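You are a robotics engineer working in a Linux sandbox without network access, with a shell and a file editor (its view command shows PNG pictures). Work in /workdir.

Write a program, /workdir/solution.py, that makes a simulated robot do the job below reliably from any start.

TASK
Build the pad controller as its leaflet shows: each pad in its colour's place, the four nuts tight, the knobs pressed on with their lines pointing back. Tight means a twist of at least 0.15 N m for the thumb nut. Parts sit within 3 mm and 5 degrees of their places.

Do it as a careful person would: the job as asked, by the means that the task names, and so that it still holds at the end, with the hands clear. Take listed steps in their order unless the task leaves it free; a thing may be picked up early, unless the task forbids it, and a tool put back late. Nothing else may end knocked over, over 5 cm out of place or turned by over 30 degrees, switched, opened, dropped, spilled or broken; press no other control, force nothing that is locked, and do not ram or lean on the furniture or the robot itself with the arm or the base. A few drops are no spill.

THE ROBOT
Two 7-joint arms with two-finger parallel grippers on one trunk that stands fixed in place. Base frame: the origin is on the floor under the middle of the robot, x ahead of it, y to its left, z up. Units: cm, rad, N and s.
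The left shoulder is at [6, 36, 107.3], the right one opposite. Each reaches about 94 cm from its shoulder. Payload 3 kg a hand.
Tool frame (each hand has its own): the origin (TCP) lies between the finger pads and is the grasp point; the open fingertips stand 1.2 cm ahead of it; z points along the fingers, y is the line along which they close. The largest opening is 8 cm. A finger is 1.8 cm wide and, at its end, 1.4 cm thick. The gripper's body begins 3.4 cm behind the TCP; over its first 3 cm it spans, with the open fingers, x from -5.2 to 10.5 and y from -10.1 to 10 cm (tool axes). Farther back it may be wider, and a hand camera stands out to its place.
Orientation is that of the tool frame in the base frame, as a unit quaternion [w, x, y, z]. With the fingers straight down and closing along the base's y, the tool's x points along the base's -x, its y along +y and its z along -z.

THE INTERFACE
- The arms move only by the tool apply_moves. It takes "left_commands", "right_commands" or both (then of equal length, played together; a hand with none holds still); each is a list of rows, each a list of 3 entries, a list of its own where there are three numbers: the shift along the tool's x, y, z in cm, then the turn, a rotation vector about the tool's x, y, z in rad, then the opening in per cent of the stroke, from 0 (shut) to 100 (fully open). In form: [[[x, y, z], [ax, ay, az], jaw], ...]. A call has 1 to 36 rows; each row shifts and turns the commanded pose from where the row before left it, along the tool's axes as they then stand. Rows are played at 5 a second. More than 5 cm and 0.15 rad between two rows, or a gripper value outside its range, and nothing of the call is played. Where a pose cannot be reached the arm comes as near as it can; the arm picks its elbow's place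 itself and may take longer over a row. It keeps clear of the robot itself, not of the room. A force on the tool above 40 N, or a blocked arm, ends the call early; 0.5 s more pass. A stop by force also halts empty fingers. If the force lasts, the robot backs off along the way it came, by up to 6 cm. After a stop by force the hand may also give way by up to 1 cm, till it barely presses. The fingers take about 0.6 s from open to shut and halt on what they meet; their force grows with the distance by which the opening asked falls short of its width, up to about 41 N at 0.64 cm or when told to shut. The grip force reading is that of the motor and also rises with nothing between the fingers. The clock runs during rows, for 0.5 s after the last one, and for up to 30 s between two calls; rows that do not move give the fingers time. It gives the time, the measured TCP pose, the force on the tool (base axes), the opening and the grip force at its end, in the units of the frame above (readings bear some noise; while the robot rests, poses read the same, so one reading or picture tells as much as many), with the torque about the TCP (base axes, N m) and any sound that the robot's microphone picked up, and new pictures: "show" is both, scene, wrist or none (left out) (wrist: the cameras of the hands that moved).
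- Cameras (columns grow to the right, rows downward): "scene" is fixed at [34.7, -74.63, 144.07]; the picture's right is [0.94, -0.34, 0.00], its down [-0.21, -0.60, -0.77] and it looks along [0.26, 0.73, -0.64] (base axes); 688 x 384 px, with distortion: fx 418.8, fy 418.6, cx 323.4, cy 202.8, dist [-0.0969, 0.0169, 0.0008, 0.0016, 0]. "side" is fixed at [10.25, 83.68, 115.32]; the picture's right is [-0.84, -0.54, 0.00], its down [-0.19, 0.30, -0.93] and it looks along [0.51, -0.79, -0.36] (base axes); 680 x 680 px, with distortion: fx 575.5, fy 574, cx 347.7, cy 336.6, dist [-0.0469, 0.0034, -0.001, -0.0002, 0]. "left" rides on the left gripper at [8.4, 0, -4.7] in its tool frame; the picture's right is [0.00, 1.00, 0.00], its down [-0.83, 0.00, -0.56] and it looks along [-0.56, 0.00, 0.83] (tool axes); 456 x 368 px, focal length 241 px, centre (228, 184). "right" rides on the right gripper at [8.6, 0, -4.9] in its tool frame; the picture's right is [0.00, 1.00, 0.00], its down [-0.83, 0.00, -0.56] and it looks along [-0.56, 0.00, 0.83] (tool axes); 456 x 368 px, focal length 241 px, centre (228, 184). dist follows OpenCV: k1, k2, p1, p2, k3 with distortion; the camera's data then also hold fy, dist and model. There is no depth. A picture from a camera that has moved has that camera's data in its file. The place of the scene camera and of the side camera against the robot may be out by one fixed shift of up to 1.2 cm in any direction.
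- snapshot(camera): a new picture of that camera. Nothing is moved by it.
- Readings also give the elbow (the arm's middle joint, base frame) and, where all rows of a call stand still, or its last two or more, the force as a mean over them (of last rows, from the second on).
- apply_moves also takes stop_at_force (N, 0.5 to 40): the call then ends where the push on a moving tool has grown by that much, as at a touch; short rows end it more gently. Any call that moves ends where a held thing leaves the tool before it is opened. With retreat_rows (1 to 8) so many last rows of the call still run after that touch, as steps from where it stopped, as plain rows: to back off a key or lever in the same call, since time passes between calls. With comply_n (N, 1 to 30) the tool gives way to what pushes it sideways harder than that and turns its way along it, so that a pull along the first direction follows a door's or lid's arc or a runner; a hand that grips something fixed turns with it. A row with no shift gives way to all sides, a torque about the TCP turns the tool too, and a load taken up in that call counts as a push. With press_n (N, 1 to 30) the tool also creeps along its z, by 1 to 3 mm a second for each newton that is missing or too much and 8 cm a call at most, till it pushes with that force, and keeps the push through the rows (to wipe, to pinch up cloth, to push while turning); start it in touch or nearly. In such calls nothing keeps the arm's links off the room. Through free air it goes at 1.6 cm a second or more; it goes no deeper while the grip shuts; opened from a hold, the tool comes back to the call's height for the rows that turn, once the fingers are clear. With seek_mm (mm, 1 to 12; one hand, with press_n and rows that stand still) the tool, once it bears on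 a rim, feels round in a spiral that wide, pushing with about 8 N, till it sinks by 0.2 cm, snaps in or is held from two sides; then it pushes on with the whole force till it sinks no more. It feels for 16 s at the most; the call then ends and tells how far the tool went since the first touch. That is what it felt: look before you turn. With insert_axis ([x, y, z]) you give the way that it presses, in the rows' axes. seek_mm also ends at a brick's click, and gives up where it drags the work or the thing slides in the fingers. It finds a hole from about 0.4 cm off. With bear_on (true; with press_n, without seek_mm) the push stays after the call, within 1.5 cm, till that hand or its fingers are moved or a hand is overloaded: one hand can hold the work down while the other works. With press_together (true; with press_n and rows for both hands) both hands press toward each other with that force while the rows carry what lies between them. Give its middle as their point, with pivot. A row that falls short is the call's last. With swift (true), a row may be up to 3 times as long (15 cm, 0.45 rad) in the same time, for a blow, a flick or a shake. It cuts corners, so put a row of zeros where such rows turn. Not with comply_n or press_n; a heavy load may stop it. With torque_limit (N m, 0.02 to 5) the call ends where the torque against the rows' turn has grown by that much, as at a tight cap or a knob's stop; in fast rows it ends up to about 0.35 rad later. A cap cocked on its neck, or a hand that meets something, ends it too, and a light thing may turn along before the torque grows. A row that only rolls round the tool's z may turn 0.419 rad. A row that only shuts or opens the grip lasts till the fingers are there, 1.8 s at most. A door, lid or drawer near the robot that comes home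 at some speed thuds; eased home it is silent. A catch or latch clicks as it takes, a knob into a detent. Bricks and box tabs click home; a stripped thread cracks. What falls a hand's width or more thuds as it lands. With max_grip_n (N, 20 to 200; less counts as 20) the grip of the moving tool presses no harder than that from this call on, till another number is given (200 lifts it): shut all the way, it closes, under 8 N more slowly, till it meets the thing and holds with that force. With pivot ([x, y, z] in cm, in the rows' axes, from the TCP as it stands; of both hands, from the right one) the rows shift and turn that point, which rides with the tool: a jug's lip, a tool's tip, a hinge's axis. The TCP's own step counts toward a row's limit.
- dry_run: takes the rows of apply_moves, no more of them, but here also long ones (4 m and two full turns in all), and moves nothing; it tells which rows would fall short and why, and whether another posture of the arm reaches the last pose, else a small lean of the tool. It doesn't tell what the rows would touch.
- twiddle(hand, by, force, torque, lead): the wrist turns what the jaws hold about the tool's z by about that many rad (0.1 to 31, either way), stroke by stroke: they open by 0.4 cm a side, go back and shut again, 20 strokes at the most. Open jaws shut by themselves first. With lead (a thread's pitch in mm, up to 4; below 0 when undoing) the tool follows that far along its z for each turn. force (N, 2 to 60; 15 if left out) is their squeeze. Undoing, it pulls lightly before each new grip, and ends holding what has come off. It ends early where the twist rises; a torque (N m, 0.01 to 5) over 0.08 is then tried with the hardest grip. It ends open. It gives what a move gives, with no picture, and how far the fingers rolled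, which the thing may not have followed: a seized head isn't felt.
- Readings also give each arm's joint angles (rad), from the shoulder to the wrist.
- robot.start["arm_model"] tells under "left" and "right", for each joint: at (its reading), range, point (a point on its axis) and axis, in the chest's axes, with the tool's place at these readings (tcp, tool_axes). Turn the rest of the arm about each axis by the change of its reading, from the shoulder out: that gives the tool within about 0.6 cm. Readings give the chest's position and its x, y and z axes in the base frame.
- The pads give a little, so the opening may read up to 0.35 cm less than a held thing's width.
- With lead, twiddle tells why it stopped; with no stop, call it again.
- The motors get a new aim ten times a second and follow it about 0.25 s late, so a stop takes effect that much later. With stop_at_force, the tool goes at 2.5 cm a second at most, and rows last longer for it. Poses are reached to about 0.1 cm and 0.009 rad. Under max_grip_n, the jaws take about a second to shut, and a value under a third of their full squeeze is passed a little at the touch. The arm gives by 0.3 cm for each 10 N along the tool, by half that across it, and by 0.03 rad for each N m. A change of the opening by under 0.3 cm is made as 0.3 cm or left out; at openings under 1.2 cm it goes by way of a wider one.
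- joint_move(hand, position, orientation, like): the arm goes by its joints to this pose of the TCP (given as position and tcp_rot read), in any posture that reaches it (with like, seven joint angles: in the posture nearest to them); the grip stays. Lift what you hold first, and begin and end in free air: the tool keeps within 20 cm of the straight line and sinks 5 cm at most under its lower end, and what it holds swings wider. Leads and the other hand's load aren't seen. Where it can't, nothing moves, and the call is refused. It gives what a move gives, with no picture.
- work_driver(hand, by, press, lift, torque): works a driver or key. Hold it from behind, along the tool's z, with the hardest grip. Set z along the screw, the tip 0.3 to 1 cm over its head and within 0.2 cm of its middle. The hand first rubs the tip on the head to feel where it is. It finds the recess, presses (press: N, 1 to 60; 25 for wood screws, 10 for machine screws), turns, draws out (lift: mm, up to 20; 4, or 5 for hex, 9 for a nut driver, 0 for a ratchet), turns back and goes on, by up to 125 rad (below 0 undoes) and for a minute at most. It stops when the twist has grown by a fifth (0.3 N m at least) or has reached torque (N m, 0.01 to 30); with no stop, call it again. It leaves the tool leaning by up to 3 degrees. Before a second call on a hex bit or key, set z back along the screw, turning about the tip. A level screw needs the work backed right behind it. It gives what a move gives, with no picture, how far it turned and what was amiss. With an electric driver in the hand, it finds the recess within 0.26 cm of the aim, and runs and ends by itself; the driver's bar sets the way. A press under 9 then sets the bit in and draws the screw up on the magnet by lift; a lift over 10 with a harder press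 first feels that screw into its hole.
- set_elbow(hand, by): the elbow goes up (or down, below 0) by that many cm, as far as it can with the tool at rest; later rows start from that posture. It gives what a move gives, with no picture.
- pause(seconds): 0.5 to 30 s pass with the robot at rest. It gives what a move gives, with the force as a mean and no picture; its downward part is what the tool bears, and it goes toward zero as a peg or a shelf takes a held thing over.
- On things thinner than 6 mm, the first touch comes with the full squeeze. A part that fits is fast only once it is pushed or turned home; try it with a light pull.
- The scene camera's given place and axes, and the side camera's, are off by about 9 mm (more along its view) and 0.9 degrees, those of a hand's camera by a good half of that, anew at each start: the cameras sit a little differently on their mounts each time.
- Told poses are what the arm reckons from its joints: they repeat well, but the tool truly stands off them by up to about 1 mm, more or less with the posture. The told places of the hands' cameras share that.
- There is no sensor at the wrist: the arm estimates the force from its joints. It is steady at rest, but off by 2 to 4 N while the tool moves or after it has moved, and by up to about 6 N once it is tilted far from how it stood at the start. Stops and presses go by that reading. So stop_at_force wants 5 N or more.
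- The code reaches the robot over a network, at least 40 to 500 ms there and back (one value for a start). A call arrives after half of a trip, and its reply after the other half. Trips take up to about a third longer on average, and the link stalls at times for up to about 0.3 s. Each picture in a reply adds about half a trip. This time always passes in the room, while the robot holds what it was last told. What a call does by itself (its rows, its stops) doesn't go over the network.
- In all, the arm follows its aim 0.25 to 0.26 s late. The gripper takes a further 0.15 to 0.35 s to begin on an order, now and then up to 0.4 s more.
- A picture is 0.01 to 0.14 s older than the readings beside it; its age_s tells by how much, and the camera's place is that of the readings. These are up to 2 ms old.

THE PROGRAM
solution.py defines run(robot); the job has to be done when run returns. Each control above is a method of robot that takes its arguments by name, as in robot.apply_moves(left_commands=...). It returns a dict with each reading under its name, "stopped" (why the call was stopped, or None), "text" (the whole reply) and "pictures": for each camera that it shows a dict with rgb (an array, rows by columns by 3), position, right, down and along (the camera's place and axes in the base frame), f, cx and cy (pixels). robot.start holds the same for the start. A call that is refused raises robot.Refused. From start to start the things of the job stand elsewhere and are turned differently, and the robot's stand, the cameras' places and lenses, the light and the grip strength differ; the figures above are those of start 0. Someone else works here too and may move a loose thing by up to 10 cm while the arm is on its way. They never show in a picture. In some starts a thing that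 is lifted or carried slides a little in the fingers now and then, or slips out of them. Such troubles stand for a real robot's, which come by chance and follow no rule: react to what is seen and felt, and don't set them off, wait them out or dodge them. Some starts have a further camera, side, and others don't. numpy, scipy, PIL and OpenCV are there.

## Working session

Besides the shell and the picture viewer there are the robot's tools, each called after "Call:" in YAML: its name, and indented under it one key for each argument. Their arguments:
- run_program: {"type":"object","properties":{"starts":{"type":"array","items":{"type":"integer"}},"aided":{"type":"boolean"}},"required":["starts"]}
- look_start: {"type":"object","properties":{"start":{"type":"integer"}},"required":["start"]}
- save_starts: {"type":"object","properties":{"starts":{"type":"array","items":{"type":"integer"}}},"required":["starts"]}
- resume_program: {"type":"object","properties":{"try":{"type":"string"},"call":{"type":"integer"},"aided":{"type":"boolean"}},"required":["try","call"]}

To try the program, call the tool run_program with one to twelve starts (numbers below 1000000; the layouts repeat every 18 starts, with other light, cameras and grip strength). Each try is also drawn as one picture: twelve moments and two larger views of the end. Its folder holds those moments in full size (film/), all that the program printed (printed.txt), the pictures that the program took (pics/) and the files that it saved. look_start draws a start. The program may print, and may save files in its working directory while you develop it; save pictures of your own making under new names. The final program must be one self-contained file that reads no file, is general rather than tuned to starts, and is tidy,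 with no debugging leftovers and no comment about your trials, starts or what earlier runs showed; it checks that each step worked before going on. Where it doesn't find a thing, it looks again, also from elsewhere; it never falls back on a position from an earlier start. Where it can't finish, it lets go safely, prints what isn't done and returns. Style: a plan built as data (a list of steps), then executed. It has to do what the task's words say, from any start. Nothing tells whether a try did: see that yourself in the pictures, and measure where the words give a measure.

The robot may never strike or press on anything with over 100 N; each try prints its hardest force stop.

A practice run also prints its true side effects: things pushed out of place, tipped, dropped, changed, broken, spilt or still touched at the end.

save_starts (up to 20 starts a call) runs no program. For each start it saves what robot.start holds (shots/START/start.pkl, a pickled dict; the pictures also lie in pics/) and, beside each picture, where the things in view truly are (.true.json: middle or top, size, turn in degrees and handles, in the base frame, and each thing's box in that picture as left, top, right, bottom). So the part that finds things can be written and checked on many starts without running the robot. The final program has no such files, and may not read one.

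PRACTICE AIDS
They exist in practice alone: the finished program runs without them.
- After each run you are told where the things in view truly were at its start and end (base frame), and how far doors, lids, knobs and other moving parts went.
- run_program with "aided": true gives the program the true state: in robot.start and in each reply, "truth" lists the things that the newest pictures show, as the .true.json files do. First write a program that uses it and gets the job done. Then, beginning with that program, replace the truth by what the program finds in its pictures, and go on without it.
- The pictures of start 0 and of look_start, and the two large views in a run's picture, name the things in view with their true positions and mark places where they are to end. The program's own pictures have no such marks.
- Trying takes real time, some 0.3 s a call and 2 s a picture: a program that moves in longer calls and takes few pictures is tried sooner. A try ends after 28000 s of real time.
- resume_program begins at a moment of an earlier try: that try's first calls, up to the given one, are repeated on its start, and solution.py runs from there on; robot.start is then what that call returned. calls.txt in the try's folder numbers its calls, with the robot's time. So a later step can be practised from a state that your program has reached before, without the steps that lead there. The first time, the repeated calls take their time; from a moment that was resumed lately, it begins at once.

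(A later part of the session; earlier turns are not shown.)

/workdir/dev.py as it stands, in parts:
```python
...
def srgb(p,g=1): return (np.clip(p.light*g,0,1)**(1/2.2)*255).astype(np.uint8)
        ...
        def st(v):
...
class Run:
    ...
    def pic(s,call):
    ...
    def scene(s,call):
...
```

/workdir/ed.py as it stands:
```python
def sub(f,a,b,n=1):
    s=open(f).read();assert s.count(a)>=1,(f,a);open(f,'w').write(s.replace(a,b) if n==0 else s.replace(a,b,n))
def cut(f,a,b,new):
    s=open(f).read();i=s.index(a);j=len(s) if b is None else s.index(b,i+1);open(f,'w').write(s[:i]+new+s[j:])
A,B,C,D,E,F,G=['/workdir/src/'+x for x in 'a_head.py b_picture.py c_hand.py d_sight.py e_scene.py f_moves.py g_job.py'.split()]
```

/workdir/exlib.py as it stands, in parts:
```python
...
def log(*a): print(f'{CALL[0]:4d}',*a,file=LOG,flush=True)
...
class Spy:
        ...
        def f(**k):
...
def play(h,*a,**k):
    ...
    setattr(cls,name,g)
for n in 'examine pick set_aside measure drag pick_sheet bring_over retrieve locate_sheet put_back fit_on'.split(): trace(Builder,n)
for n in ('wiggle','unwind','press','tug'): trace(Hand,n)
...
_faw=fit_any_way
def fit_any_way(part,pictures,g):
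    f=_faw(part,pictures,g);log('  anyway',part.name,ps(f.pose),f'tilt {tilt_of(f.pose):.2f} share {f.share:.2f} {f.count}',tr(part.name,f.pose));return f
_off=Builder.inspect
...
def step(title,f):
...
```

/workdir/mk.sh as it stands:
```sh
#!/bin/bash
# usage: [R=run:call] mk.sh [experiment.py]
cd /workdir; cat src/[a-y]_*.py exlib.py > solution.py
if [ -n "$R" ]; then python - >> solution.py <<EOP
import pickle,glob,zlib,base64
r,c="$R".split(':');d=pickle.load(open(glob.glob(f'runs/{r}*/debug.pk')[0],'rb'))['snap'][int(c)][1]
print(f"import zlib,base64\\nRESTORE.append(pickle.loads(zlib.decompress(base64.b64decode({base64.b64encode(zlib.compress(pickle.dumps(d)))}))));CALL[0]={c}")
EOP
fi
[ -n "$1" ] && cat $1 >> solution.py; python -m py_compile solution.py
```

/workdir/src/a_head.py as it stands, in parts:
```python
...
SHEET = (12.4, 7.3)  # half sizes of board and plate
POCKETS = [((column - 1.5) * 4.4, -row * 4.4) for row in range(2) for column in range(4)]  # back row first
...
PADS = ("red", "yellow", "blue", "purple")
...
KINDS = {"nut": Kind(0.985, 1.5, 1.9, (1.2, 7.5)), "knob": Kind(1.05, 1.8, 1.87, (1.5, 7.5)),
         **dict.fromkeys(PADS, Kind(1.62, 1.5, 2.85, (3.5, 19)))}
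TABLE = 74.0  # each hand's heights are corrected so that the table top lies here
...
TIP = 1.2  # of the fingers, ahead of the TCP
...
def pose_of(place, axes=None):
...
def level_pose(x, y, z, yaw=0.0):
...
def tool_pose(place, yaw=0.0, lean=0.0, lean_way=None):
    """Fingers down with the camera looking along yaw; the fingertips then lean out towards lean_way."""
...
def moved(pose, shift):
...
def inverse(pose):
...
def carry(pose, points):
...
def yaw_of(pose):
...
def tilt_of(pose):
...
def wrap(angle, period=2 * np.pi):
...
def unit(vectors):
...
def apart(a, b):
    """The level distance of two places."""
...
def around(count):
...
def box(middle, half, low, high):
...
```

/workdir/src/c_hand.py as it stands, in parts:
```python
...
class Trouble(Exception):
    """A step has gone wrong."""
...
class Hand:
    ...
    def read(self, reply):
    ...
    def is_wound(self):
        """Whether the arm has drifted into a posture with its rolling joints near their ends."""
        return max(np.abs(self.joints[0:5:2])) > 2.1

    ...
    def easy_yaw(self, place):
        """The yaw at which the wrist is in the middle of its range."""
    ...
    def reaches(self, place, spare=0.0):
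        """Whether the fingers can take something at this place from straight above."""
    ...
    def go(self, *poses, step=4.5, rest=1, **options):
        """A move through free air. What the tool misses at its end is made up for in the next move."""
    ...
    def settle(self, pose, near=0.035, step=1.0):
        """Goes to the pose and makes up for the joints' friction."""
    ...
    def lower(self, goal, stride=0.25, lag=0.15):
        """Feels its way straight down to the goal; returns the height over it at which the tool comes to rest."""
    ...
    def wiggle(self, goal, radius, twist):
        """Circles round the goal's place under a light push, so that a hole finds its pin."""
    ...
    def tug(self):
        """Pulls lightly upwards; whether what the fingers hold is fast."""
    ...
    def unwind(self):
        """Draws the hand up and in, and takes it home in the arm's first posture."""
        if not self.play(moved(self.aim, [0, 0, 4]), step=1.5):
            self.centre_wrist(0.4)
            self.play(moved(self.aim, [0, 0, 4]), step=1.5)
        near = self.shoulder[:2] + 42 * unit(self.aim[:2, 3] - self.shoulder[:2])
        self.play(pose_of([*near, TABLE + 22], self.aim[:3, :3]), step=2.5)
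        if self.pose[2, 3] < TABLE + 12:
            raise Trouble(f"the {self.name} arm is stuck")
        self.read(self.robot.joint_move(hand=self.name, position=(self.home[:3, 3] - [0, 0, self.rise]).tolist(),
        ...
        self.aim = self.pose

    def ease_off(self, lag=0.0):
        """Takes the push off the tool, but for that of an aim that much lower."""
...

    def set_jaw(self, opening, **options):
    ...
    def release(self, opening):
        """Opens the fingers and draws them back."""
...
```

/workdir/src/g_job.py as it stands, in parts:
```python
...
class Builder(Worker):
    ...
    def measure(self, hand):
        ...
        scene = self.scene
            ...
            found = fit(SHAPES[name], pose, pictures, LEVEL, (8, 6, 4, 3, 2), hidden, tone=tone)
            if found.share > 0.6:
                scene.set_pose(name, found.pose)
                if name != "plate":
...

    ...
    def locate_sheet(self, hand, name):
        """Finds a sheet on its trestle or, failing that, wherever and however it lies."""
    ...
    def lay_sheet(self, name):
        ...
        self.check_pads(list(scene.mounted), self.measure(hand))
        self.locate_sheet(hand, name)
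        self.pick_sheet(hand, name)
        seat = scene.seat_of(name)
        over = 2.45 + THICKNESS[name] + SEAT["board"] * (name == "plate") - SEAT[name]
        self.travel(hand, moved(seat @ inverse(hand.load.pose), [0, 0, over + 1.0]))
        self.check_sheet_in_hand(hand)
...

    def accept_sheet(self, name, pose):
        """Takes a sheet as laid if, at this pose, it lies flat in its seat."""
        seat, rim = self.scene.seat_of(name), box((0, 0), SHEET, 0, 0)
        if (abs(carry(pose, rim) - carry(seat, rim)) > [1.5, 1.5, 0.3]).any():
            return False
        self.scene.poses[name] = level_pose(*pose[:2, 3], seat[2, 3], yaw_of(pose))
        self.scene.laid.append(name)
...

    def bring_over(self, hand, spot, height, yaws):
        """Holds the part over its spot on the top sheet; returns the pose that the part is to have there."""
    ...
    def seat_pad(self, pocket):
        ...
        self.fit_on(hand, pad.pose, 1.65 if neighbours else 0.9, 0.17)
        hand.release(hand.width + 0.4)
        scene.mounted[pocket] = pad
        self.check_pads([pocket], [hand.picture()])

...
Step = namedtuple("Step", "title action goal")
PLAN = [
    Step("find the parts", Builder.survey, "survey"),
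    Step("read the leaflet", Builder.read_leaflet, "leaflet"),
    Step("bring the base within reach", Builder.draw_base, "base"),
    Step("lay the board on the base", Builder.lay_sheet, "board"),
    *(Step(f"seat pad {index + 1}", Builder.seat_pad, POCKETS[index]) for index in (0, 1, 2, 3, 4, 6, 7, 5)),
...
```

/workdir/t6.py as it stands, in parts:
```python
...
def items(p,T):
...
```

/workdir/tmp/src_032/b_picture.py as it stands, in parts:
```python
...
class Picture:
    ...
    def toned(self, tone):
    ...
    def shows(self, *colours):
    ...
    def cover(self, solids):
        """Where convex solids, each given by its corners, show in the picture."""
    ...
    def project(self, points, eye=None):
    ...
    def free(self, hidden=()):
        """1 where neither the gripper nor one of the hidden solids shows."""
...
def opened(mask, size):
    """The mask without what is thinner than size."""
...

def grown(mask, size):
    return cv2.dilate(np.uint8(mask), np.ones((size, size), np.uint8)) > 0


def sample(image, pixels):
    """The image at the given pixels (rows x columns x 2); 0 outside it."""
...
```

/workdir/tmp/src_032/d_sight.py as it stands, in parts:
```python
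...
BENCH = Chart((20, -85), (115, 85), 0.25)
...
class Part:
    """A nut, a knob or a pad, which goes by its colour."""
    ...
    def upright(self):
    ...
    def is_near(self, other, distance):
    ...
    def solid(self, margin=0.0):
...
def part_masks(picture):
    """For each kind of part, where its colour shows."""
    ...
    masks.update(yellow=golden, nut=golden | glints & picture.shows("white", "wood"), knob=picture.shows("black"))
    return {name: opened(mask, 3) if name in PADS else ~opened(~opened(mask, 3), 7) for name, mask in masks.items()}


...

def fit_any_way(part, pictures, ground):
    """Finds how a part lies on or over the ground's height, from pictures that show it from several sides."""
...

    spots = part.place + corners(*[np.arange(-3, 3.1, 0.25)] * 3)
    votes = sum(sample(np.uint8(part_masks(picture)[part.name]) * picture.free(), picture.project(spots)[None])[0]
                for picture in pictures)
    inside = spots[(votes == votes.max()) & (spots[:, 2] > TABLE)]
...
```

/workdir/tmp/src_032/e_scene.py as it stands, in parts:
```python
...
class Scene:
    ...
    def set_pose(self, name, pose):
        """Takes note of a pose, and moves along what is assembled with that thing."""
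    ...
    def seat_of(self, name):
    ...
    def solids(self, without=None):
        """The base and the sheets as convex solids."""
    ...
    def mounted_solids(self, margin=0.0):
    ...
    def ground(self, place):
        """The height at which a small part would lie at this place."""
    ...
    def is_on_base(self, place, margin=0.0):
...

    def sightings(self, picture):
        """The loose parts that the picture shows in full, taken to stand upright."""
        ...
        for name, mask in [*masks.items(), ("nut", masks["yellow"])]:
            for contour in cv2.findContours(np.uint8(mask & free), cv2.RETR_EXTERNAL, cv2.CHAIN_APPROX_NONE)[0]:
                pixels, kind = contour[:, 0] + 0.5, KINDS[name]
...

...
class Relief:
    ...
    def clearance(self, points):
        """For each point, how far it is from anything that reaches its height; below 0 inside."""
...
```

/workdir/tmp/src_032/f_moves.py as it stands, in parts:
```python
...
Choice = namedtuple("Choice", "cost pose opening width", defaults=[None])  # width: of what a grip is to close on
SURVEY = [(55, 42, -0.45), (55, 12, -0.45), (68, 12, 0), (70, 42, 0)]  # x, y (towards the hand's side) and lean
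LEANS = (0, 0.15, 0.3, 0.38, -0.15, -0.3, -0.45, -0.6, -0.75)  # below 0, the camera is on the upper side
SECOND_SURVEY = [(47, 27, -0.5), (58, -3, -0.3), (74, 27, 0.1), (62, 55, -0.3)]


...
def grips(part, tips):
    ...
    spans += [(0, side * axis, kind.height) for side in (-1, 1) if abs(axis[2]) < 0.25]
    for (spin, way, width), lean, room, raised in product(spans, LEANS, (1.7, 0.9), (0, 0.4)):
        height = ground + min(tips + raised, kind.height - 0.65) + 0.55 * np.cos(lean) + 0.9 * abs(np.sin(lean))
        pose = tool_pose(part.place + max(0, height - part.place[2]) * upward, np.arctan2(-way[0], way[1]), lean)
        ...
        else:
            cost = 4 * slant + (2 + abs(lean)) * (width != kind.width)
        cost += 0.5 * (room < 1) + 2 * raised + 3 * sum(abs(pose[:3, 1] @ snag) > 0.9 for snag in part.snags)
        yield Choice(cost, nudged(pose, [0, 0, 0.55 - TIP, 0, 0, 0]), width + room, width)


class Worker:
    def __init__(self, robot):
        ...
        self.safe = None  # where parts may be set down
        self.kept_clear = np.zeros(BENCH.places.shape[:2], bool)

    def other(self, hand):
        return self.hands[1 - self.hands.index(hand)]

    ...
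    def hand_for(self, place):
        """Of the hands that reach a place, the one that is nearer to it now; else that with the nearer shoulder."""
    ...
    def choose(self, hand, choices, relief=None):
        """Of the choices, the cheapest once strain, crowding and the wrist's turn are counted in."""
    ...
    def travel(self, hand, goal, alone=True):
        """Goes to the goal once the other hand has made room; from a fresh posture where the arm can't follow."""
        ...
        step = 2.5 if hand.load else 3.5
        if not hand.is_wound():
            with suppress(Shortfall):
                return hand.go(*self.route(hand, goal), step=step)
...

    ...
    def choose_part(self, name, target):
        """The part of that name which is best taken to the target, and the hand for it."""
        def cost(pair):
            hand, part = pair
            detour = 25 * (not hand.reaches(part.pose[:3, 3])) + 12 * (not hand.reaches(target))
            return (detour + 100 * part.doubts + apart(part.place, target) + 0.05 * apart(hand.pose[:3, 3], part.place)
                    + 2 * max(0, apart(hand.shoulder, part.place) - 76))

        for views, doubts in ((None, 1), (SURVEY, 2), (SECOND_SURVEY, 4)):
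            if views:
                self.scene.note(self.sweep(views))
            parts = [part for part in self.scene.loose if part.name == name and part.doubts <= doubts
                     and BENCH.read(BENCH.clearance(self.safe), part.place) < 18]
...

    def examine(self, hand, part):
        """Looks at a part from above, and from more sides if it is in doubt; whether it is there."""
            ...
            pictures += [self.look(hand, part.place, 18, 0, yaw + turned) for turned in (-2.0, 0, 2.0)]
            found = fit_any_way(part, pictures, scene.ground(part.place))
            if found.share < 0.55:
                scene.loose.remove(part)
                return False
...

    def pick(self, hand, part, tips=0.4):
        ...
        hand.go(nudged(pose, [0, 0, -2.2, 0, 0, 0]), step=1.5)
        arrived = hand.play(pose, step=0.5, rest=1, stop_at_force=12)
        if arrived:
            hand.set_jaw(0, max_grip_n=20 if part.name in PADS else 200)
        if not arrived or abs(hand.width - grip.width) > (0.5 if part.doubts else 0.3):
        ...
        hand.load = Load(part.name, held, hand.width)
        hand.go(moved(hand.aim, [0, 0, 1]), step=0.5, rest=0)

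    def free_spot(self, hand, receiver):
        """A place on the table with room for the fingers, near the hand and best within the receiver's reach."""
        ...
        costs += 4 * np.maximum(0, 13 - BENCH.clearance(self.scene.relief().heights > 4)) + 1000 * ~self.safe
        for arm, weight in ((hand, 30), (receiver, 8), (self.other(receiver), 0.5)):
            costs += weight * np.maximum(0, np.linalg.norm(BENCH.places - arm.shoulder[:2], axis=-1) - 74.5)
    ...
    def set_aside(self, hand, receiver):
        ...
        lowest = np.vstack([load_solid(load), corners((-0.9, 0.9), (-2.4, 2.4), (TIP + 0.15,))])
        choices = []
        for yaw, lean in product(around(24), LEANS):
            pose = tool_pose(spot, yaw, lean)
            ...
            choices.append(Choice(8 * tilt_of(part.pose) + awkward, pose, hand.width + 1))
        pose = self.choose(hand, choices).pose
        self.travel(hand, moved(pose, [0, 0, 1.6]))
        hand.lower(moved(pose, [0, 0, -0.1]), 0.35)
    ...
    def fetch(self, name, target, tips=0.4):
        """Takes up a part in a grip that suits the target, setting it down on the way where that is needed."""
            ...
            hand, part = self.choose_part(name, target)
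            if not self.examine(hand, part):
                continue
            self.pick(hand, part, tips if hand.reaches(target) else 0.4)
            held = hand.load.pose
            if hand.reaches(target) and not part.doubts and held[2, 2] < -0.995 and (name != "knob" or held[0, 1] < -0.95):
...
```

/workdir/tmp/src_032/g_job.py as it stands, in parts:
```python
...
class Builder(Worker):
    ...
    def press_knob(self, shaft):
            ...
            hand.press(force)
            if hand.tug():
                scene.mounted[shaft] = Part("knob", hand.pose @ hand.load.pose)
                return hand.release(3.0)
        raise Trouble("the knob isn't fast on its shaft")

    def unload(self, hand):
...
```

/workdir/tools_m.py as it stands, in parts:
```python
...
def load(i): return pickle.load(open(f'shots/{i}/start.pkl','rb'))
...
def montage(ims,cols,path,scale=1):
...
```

View /workdir/tmp/m1.png

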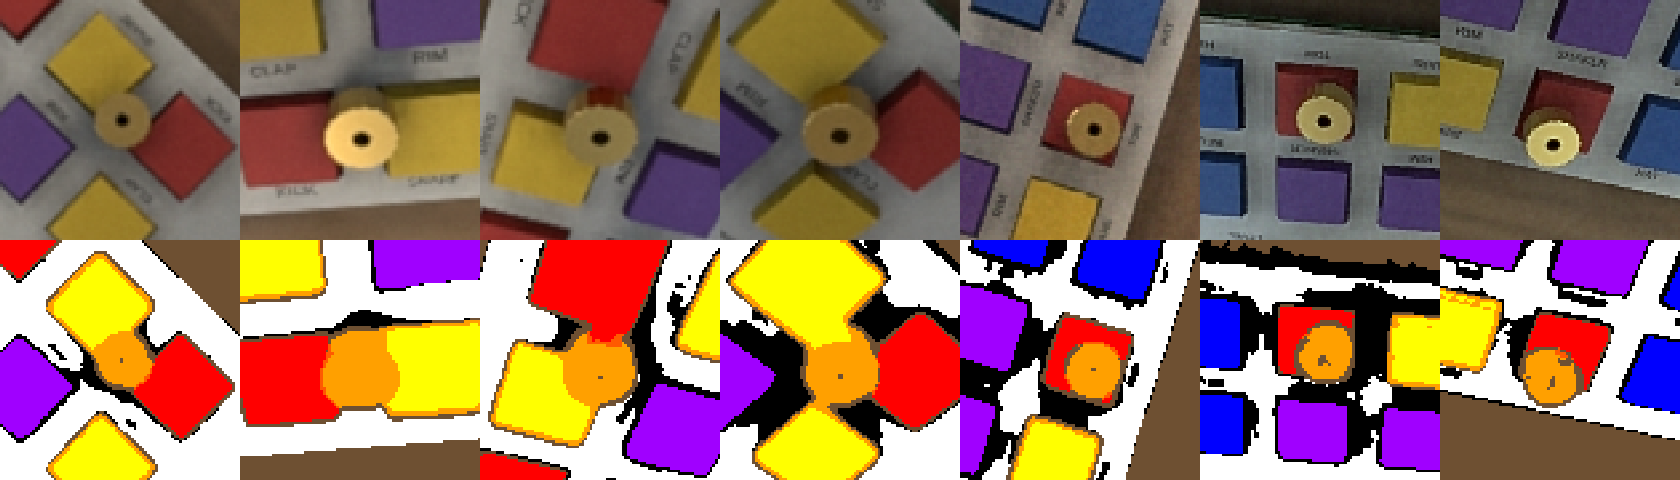

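```bash
cd /workdir; cp -r src tmp/src_033; cat > p1.py <<'E'
from ed import *
# hand
sub(C,'''        """Whether the arm has drifted into a posture with its rolling joints near their ends."""
        return max(np.abs(self.joints[0:5:2])) > 2.1''','''        """Whether the arm has drifted into a posture with its shoulder turned over."""
        return max(abs(self.joints[0]), abs(self.joints[2])) > 2.1''')
cut(C,'        self.play(pose_of([*near, TABLE + 22]','    def ease_off','''        for pose in (pose_of([*near, TABLE + 22], self.aim[:3, :3]), self.home):
            self.play(pose, step=2.5)
            if self.pose[2, 3] < TABLE + 12:
                raise Trouble(f"the {self.name} arm is stuck")
            with suppress(self.robot.Refused):
                place = (self.home[:3, 3] - [0, 0, self.rise]).tolist()
                self.read(self.robot.joint_move(hand=self.name, position=place, orientation=[0, 0, 1, 0], like=self.posture))
                self.aim = self.pose
                return

''')
sub(C,'and takes it home in the arm\'s first posture."""','and takes it home, in the arm\'s first posture if there is a way to that."""')
sub(F,'        if not hand.is_wound():\n','        if hand.load or not hand.is_wound():\n')
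# masks
sub(B,'''def grown(mask, size):''','''def solid_patches(mask, size=3):
    """The mask without what is thinner than size, and with its small holes filled."""
    return ~opened(~opened(mask, size), 7)


def grown(mask, size):''')
sub(D,'else ~opened(~opened(mask, 3), 7) for','else solid_patches(mask) for')
sub(D,'def fit_any_way(part, pictures, ground):','def fit_any_way(part, pictures, masks, ground):')
sub(D,'''    votes = sum(sample(np.uint8(part_masks(picture)[part.name]) * picture.free(), picture.project(spots)[None])[0]
                for picture in pictures)''','''    votes = sum(sample(np.uint8(mask), picture.project(spots)[None])[0] for picture, mask in zip(pictures, masks))''')
cut(E,'    def sightings','            for contour in','''    def masks(self, picture):
        """For each kind of part, where its colour shows without being that of something mounted."""
        masks, green = part_masks(picture), picture.toned(np.asarray)[..., 1]
        if "plate" in self.laid:
            plate = picture.cover([carry(self.poses["plate"], box((0, 0), SHEET, 0, 0)), *self.mounted_solids()])
            white = green[plate & picture.shows("white", "black")]
            masks["nut"] = np.where(plate, solid_patches(picture.shows("brass"), 5), masks["nut"])
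            masks["knob"] &= ~plate | solid_patches(green < 0.35 * (np.median(white) if len(white) else 1))
        for part in self.mounted.values():
            masks[part.name] &= ~picture.cover([part.solid(0.15)])
        return {name: mask & (picture.free() > 0) for name, mask in masks.items()}

    def is_mounted(self, part):
        return any(np.linalg.norm(part.place - other.place) < 0.8 for other in self.mounted.values())

    def sightings(self, picture):
        """The loose parts that the picture shows in full, taken to stand upright."""
        known = picture.shows("wood", "brass", "orange") | picture.cover(self.solids())
        rim, masks = grown(picture.free() == 0, 3), self.masks(picture)
        for name, mask in [*masks.items(), ("nut", masks["yellow"] & masks["nut"])]:
''')
sub(E,'cv2.findContours(np.uint8(mask & free),','cv2.findContours(np.uint8(mask),')
sub(F,'''            found = fit_any_way(part, pictures, scene.ground(part.place))
            if found.share < 0.55:
''','''            masks = [scene.masks(picture)[part.name] for picture in pictures]
            found = fit_any_way(part, pictures, masks, scene.ground(part.place))
            if found.share < 0.55 or scene.is_mounted(Part(part.name, found.pose)):
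''')
sub(G,'if found.share > 0.6:\n                scene.set_pose(name','if found.share > (0.42 if name == "base" else 0.6):\n                scene.set_pose(name')
s=open('exlib.py').read().replace("def fit_any_way(part,pictures,g):\n    f=_faw(part,pictures,g)","def fit_any_way(part,pictures,*g):\n    f=_faw(part,pictures,*g)");open('exlib.py','w').write(s)
E
python p1.py; cat > t4.py <<'E'
from dev import *
out=[];n=0;st=Counter()
for name in sys.argv[1:]:
    r=Run(name)
    ks=[k for k in sorted(r.pics) if 'plate' in r.scene(k).laid and r.pics[k]['tag'].startswith('look') and any(p.name=='knob' for p in r.scene(k).mounted.values())][:6]
    for k in ks:
        sc=r.scene(k);p=r.pic(k);kn=[q for q in sc.mounted.values() if q.name=='knob'];sc.mounted={a:q for a,q in sc.mounted.items() if q.name!='knob'}
        vis=[q for q in kn if sample(cv2.erode(p.free(),np.ones((31,31),np.uint8),borderValue=0),p.project(q.place)[None,None])[0,0]]
        if not vis: continue
        S=[s for s in sc.sightings(p) if sc.is_on_base(s.place,1)]
        for q in vis: st['found' if any(s.is_near(q,1) for s in S) else 'missed']+=1
        st.update('false '+s.name for s in S if not any(s.is_near(q,1) for q in kn))
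        if n%3==0 and len(out)<16:
            m=sc.masks(p);u=p.project(vis[0].place).astype(int);s=np.s_[max(0,u[1]-55):u[1]+55,max(0,u[0]-55):u[0]+55];M=np.zeros((*m['knob'].shape,3),np.uint8);M[m['knob']]=255;M[m['nut']]=(255,160,0)
            out.append(cv2.resize(np.vstack([srgb(p,1.3)[s],M[s]]),(200,400),interpolation=cv2.INTER_NEAREST))
        n+=1
print(st);montage(out,8,'/workdir/tmp/m1.png',1)
E
python t4.py 033_start55 033_start57 033_start59 033_start70 $(cd runs; ls -d 032*)
```

```text
Counter({'found': 4, 'false yellow': 4, 'false knob': 3, 'missed': 1, 'false nut': 1})
```

View /workdir/tmp/m1.png

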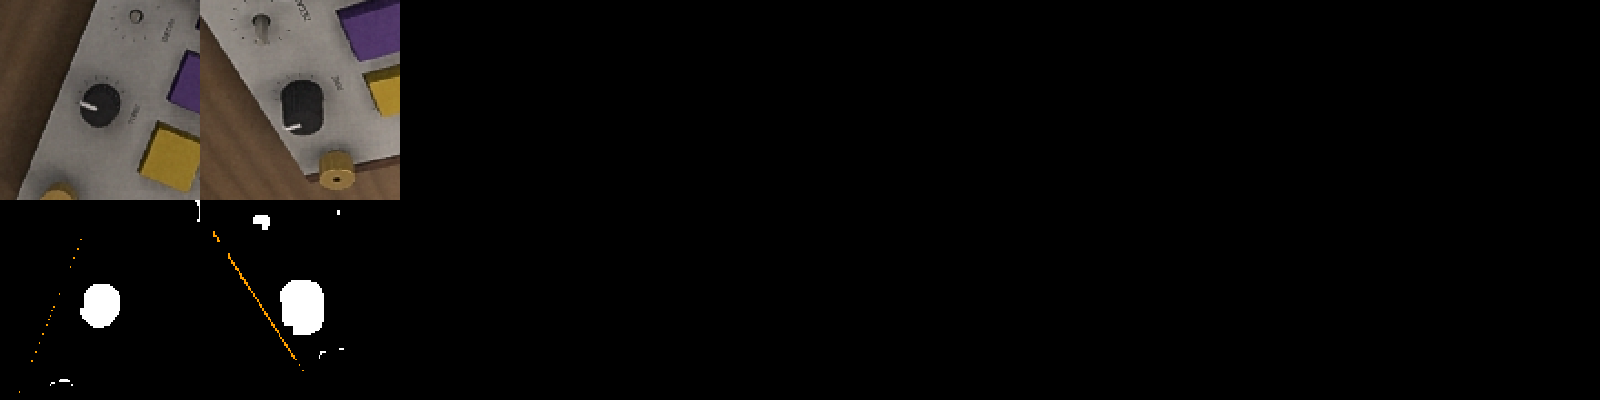

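```bash
cd /workdir; cat > t5.py <<'E'
from dev import *
for name,a,b,P in (('033_start60',563,577,(66.2,7.5,77.6)),('033_start60',982,991,(66.2,7.5,77.6)),('033_start65',979,994,(63.9,-8.8,78)),('033_start59',1515,1530,(63,17.3,77.7)),('033_start59',1555,1566,(63,17.3,77.7)),('033_start59',1583,1592,(63,17.3,77.7))):
    r=Run(name);sc=r.scene(a);pics=[r.pic(k) for k in sorted(r.pics) if a<=k<=b]
    for p in pics:
        print(' ',p.call,p.meta['tag'][:13],[(s.place[:2].round(1).tolist(),s.doubts) for s in sc.sightings(p) if s.name=='nut' and sc.is_on_base(s.place,3)])
    ps_=pics[-4:];f=fit_any_way(Part('nut',level_pose(P[0]+.5,P[1]-.4,76.7)),ps_,[sc.masks(p)['nut'] for p in ps_],76.7)
    print(name,Part('nut',f.pose).place,f'{tilt_of(f.pose):.2f} {f.share:.2f}',P)
E
python t5.py
```

```text
  564 look<retrieve [([66.1, 7.6], 0), ([66.1, 7.6], 0)]
  566 look<examine [([66.1, 7.6], 0), ([66.1, 7.6], 0)]
  568 look<examine [([66.1, 7.5], 0)]
  571 look<examine [([65.9, 7.3], 0)]
  573 look<examine [([66.1, 7.2], 0)]
  575 look<examine []
  577 look<retrieve [([66.2, 7.5], 0), ([66.2, 7.5], 0)]
033_start60 [66.132  7.424 77.609] 0.02 0.74 (66.2, 7.5, 77.6)
  984 look<examine [([66.2, 7.6], 0), ([66.2, 7.6], 0)]
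  987 look<examine [([66.0, 7.5], 0), ([66.0, 7.5], 0)]
  989 look<examine [([66.2, 7.3], 0)]
  991 look<examine [([66.3, 7.5], 0), ([66.3, 7.5], 0)]
033_start60 [66.2    7.489 77.664] 0.02 0.72 (66.2, 7.5, 77.6)
  980 look<retrieve [([63.3, -8.6], 0), ([63.3, -8.6], 0)]
  983 look<examine []
  985 look<retrieve [([63.7, -8.7], 0), ([63.7, -8.7], 0)]
  987 look<retrieve [([63.0, -8.7], 0), ([63.0, -8.7], 0)]
  990 look<measure [([63.4, -8.7], 0), ([63.4, -8.7], 0)]
  992 look<measure [([63.5, -8.6], 0), ([63.5, -8.6], 0)]
  994 look<measure [([63.4, -8.4], 0), ([63.4, -8.4], 0)]
033_start65 [63.366 -8.552 78.014] 0.07 0.89 (63.9, -8.8, 78)
  1519 look<retrieve [([63.1, 17.1], 1), ([63.1, 17.1], 1)]
  1521 look<examine [([63.0, 17.0], 1), ([63.0, 17.0], 1)]
  1524 look<examine [([63.0, 17.1], 1), ([63.0, 17.1], 1)]
  1526 look<examine [([63.1, 17.0], 0), ([63.1, 17.0], 0)]
  1528 look<examine [([63.1, 17.2], 1), ([63.1, 17.2], 1)]
  1530 look<retrieve []
033_start59 [63.004 17.284 77.815] 1.60 0.79 (63, 17.3, 77.7)
  1556 sweep<choose_ []
  1559 look<examine [([63.0, 17.0], 1), ([63.0, 17.0], 1)]
  1561 look<examine [([62.9, 17.1], 1), ([62.9, 17.1], 1)]
  1563 look<examine [([63.1, 17.0], 0), ([63.1, 17.0], 0)]
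  1565 look<examine [([63.2, 17.3], 1), ([63.2, 17.3], 1)]
033_start59 [63.01  17.278 77.857] 1.59 0.80 (63, 17.3, 77.7)
  1583 sweep<choose_ []
  1586 look<examine [([63.0, 17.0], 1), ([63.0, 17.0], 1)]
  1588 look<examine [([62.9, 17.1], 1), ([62.9, 17.1], 1)]
  1590 look<examine [([63.1, 17.0], 0), ([63.1, 17.0], 0)]
  1592 look<examine [([63.1, 17.2], 1), ([63.1, 17.2], 1)]
033_start59 [63.03  17.284 77.834] 1.59 0.78 (63, 17.3, 77.7)
```

```bash
cd /workdir; cat > p2.py <<'E'
from ed import *
sub(F,'''SECOND_SURVEY = [(47, 27, -0.5), (58, -3, -0.3), (74, 27, 0.1), (62, 55, -0.3)]
''','''STEEP_LEANS = (0.5, -0.9, -1.05)  # for turning a part over
''')
sub(F,'LEANS = (0, 0.15','SECOND_SURVEY = [(47, 27, -0.5), (58, -3, -0.3), (74, 27, 0.1), (62, 55, -0.3)]\nLEANS = (0, 0.15')
sub(F,'''    for (spin, way, width), lean, room, raised in product(spans, LEANS, (1.7, 0.9), (0, 0.4)):
''','''    rooms = {1.7: 0, 0.9: 0.5, **({0.2: 1 if part.snags else 2.7} if part.name in PADS else {})}  # and their costs
    for (spin, way, width), lean, room, raised in product(spans, LEANS, rooms, (0, 0.4)):
''')
sub(F,'cost = 4 * slant + (2 + abs(lean)) * (width != kind.width)','cost = 4 * slant + (2 + abs(lean)) * (width != kind.width) + 2 * (slant > 2 and lean < 0)')
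sub(F,'cost += 0.5 * (room < 1) + 2 * raised','cost += rooms[room] + 2 * raised')
sub(F,'''        arrived = hand.play(pose, step=0.5, rest=1, stop_at_force=12)
        if arrived:
''','''        arrived = hand.play(pose, step=0.5, rest=1, stop_at_force=12) or hand.pose[2, 3] < pose[2, 3] + 0.3
        for radius in (0.15, 0.3):
            if not arrived and pose[2, 2] < -0.99:
                hand.lower(pose)
                hand.wiggle(pose, radius, 0.02)
                arrived = hand.lower(pose) < 0.3
        if arrived:
''')
sub(F,'''        hand.go(moved(hand.aim, [0, 0, 1]), step=0.5, rest=0)

''','''        if hand.tug():
            hand.release(grip.opening)
            raise Trouble(f"the {part.name} doesn't come away")

''') if 0 else None
sub(F,'''        hand.go(moved(hand.aim, [0, 0, 1]), step=0.5, rest=0)

''','''        if not hand.play(moved(hand.aim, [0, 0, 1]), step=0.5, slack=0.33):
            hand.play(moved(hand.aim, [0, 0, -0.6]), step=0.3)
            hand.release(grip.opening)
            raise Trouble(f"the {part.name} doesn't come away")

''')
sub(F,'''        for arm, weight in ((hand, 30)''','''        if tilt_of(hand.pose @ hand.load.pose) > 1:  # it may tumble
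            costs += 6 * np.maximum(0, 5 - BENCH.clearance(~self.safe))
        for arm, weight in ((hand, 30)''')
cut(F,'        choices = []\n        for yaw, lean in product(around(24), LEANS):','        pose = self.choose(hand, choices).pose\n        self.travel(hand, moved(pose, [0, 0, 1.6]))','''        overturned = np.pi - 0.12 - np.arctan2(KINDS[load.name].radius, KINDS[load.name].height / 2)
        outward, choices = unit(spot[:2] - hand.shoulder[:2]), []
        for yaw, lean in product(around(24), LEANS + STEEP_LEANS):
            pose = tool_pose(spot, yaw, lean)
            part = Part(load.name, pose @ load.pose)
            cost = 8 * tilt_of(part.pose) + 12 * (tilt_of(part.pose) > overturned)
            cost += 30 * max(0, pose[:2, 2] @ outward - 0.6)  # the wrist would hang low
            cost += load.name == "knob" and abs(wrap(yaw_of(part.pose) + np.pi / 2 - receiver.easy_yaw(spot))) > 2.2
            pose = moved(pose, [*(spot - part.place)[:2], TABLE - carry(pose, lowest)[:, 2].min()])
            choices += [Choice(cost + 4.5 * drop, moved(pose, [0, 0, drop]), hand.width + 1) for drop in (0, 0.7, 1.4, 2.1)]
''')
sub(F,'''        def cost(pair):
            hand, part = pair
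            detour = 25 * (not hand.reaches(part.pose[:3, 3])) + 12 * (not hand.reaches(target))
            return (detour + 100 * part.doubts + apart''','''        def doubts(part):
            return part.doubts and part.doubts + sum(part.is_near(other, 2) for other in self.mistaken)

        def cost(pair):
            hand, part = pair
            detour = 25 * (not hand.reaches(part.pose[:3, 3])) + 12 * (not hand.reaches(target))
            return (detour + 100 * doubts(part) + apart''')
sub(F,'for views, doubts in ((None, 1)','for views, most in ((None, 1)')
sub(F,'part.name == name and part.doubts <= doubts','part.name == name and doubts(part) <= most')
sub(F,'''            if not self.examine(hand, part):
                continue
            self.pick(hand, part, tips if''','''            if not self.examine(hand, part):
                self.mistaken.append(part)
                continue
            self.pick(hand, part, tips if''')
sub(F,'''        self.kept_clear = np.zeros(BENCH.places.shape[:2], bool)

    def other''','''        self.kept_clear = np.zeros(BENCH.places.shape[:2], bool)
        self.mistaken = []  # the parts that weren't there on a closer look

    def other''')
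sub(G,'''        hand.release(hand.width + 0.4)
        scene.mounted[pocket] = pad
''','''        hand.load, width, across = None, hand.width, hand.aim[:3, 1]
        crowd = sum(scene.poses["board"][:3, :2] @ step @ across for step in neighbours)
        if abs(crowd) > 2:  # one finger stands between two pads, so the hand gives way as it opens
            hand.set_jaw(width + 0.4)
            hand.play(moved(hand.aim, -0.2 * np.sign(crowd) * across))
        hand.release(width + 0.8)
        scene.mounted[pocket] = pad
''')
sub(G,'''    def accept_sheet(self, name, pose):
        """Takes a sheet as laid if, at this pose, it lies flat in its seat."""
        seat, rim = self.scene.seat_of(name), box((0, 0), SHEET, 0, 0)
        if (abs(carry(pose, rim) - carry(seat, rim)) > [1.5, 1.5, 0.3]).any():
            return False
''','''    def is_seated(self, name, pose, aside, above):
        """Whether a sheet at this pose has no corner farther than that from where it belongs."""
        rim = box((0, 0), SHEET, 0, 0)
        return (abs(carry(pose, rim) - carry(self.scene.seat_of(name), rim)) < [aside, aside, above]).all()

    def ease_down(self, name):
        """Presses lightly on the ends of a sheet that hangs on the studs or the pads, the higher end first."""
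        pose = self.scene.poses[name]
        for place in sorted(carry(pose, [(-10.6, 0, TIP), (10.6, 0, TIP)]), key=lambda place: -place[2]):
            hand = self.hand_for(place)
            goal = self.choose(hand, [Choice(0, tool_pose(place, yaw_of(pose) + yaw), 0) for yaw in (0, np.pi)]).pose
            hand.jaw = 0.0
            self.travel(hand, moved(goal, [0, 0, 1.5]))
            goal[2, 3] = self.scene.seat_of(name)[2, 3] + TIP
            for radius in (0.15, 0.3):
                if hand.lower(moved(goal, [0, 0, -0.1])) > 0.2:
                    hand.wiggle(goal, radius, 0.0)
            hand.lower(moved(goal, [0, 0, -0.5]), lag=0.4)
            hand.release(0.0)

    def accept_sheet(self, name, pose):
        """Takes a sheet as laid if, at this pose, it lies flat in its seat."""
        seat = self.scene.seat_of(name)
        if not self.is_seated(name, pose, 1.5, 0.3):
            return False
''')
sub(G,'''            self.locate_sheet(hand, name)
            if not self.accept_sheet''','''            self.locate_sheet(hand, name)
            if self.is_seated(name, self.scene.poses[name], 0.5, 1.3):
                self.ease_down(name)
                self.locate_sheet(hand, name)
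            if not self.accept_sheet''')
s=open('exlib.py').read().replace("put_back fit_on'","put_back fit_on ease_down'");open('exlib.py','w').write(s)
E
python p2.py
cat > ex18.py <<'E'
import random
def truth_of(name,place):
    t=min([t for t in STATE['truth'] if name in t['name'] and 'centre' in t],key=lambda t:apart(t['centre'],place));return t['centre'],t.get('yaw'),t.get('tilt')
def askew(b,pocket,off):
    colour=b.order[POCKETS.index(pocket)];scene=b.scene
    hand=b.fetch(colour,carry(scene.poses['board'],[*pocket,0]),0.8)
    T=b.bring_over(hand,pocket,2.7,around(4));T=moved(T,scene.poses['board'][:3,:2]@off)
    hand.settle(moved(T@inverse(hand.load.pose),[0,0,1.65]));hand.lower(moved(T@inverse(hand.load.pose),[0,0,0.8]),0.35)
    hand.release(hand.width+0.8);hand.picture();log('ASKEW',off,T[:2,3],truth_of(colour,T[:3,3]));return hand,Part(colour,T)
def test(b,_):
    rng=random.Random(int(b.hands[0].robot.start['pictures']['left']['rgb'].sum()))
    offs=[(0.3,0),(-0.3,0),(0,0.3),(0,-0.3),(0.25,0.25),(-0.4,-0.25)]
    if 'a' not in b.done:
        b.done.add('a');hand,part=askew(b,POCKETS[5],np.array(rng.choice(offs)));b.fallen.append(part);raise Trouble('test 1')
    hand,part=askew(b,POCKETS[5],np.array(rng.choice(offs)));b.scene.mounted[POCKETS[5]]=Part(part.name,b.scene.poses['board']@level_pose(*POCKETS[5],0))
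def flip(b,_):
    hand=b.hands[0]
    log('END',[(t['name'][:8],t['centre'],t.get('tilt')) for t in STATE['truth'] if 'centre' in t and b.scene.is_on_base(t['centre'])])
Builder.check_pads=lambda *a:None
PLAN[:]=[s for s in PLAN if s.goal in('survey','leaflet','base','board',POCKETS[1],POCKETS[4],POCKETS[6])]+[Step('test',step('test',test),'test'),Step('hemmed',step('hemmed',Builder.seat_pad),POCKETS[0])]+[s for s in PLAN if s.goal=='plate']+[Step('end',flip,'end')]
E
./mk.sh ex18.py; grep -n "def lower" -A10 src/c_hand.py | head -3
```

```text
111:    def lower(self, goal, stride=0.25, lag=0.15):
112-        """Feels its way straight down to the goal; returns the height over it at which the tool comes to rest."""
113-        while self.aim[2, 3] > goal[2, 3] + 0.01:
```

```bash
cd /workdir; ls; cat mk.sh; cat ex18.py; wc -l src/*.py; cat ed.py
```

```text
__pycache__
base.py
dev.py
ed.py
ex1.py
ex10.py
ex11.py
ex12.py
ex13.py
ex14.py
ex15.py
ex16.py
ex17.py
ex18.py
ex2.py
ex3.py
ex4.py
ex5.py
ex6.py
ex7.py
ex8.py
ex9.py
exlib.py
kin.py
m1.py
m2.py
m3.py
m4.py
m5.py
m6.py
m7.py
m8.py
m9.py
meas.py
mk.sh
nuts.py
p1.py
p2.py
pics
runs
shots
solution.py
src
start0
t1.py
t2.py
t3.py
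t4.py
t5.py
t6.py
t7.py
t8.py
t9.py
tmp
tools_m.py
#!/bin/bash
# usage: [R=run:call] mk.sh [experiment.py]
cd /workdir; cat src/[a-y]_*.py exlib.py > solution.py
if [ -n "$R" ]; then python - >> solution.py <<EOP
import pickle,glob,zlib,base64
r,c="$R".split(':');d=pickle.load(open(glob.glob(f'runs/{r}*/debug.pk')[0],'rb'))['snap'][int(c)][1]
print(f"import zlib,base64\\nRESTORE.append(pickle.loads(zlib.decompress(base64.b64decode({base64.b64encode(zlib.compress(pickle.dumps(d)))}))));CALL[0]={c}")
EOP
fi
[ -n "$1" ] && cat $1 >> solution.py; python -m py_compile solution.py
import random
def truth_of(name,place):
    t=min([t for t in STATE['truth'] if name in t['name'] and 'centre' in t],key=lambda t:apart(t['centre'],place));return t['centre'],t.get('yaw'),t.get('tilt')
def askew(b,pocket,off):
    colour=b.order[POCKETS.index(pocket)];scene=b.scene
    hand=b.fetch(colour,carry(scene.poses['board'],[*pocket,0]),0.8)
    T=b.bring_over(hand,pocket,2.7,around(4));T=moved(T,scene.poses['board'][:3,:2]@off)
    hand.settle(moved(T@inverse(hand.load.pose),[0,0,1.65]));hand.lower(moved(T@inverse(hand.load.pose),[0,0,0.8]),0.35)
    hand.release(hand.width+0.8);hand.picture();log('ASKEW',off,T[:2,3],truth_of(colour,T[:3,3]));return hand,Part(colour,T)
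def test(b,_):
    rng=random.Random(int(b.hands[0].robot.start['pictures']['left']['rgb'].sum()))
    offs=[(0.3,0),(-0.3,0),(0,0.3),(0,-0.3),(0.25,0.25),(-0.4,-0.25)]
    if 'a' not in b.done:
        b.done.add('a');hand,part=askew(b,POCKETS[5],np.array(rng.choice(offs)));b.fallen.append(part);raise Trouble('test 1')
    hand,part=askew(b,POCKETS[5],np.array(rng.choice(offs)));b.scene.mounted[POCKETS[5]]=Part(part.name,b.scene.poses['board']@level_pose(*POCKETS[5],0))
def flip(b,_):
    hand=b.hands[0]
    log('END',[(t['name'][:8],t['centre'],t.get('tilt')) for t in STATE['truth'] if 'centre' in t and b.scene.is_on_base(t['centre'])])
Builder.check_pads=lambda *a:None
PLAN[:]=[s for s in PLAN if s.goal in('survey','leaflet','base','board',POCKETS[1],POCKETS[4],POCKETS[6])]+[Step('test',step('test',test),'test'),Step('hemmed',step('hemmed',Builder.seat_pad),POCKETS[0])]+[s for s in PLAN if s.goal=='plate']+[Step('end',flip,'end')]
  141 src/a_head.py
  309 src/b_picture.py
  221 src/c_hand.py
  163 src/d_sight.py
  156 src/e_scene.py
  268 src/f_moves.py
  505 src/g_job.py
 1763 total
def sub(f,a,b,n=1):
    s=open(f).read();assert s.count(a)>=1,(f,a);open(f,'w').write(s.replace(a,b) if n==0 else s.replace(a,b,n))
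def cut(f,a,b,new):
    s=open(f).read();i=s.index(a);j=len(s) if b is None else s.index(b,i+1);open(f,'w').write(s[:i]+new+s[j:])
A,B,C,D,E,F,G=['/workdir/src/'+x for x in 'a_head.py b_picture.py c_hand.py d_sight.py e_scene.py f_moves.py g_job.py'.split()]
```

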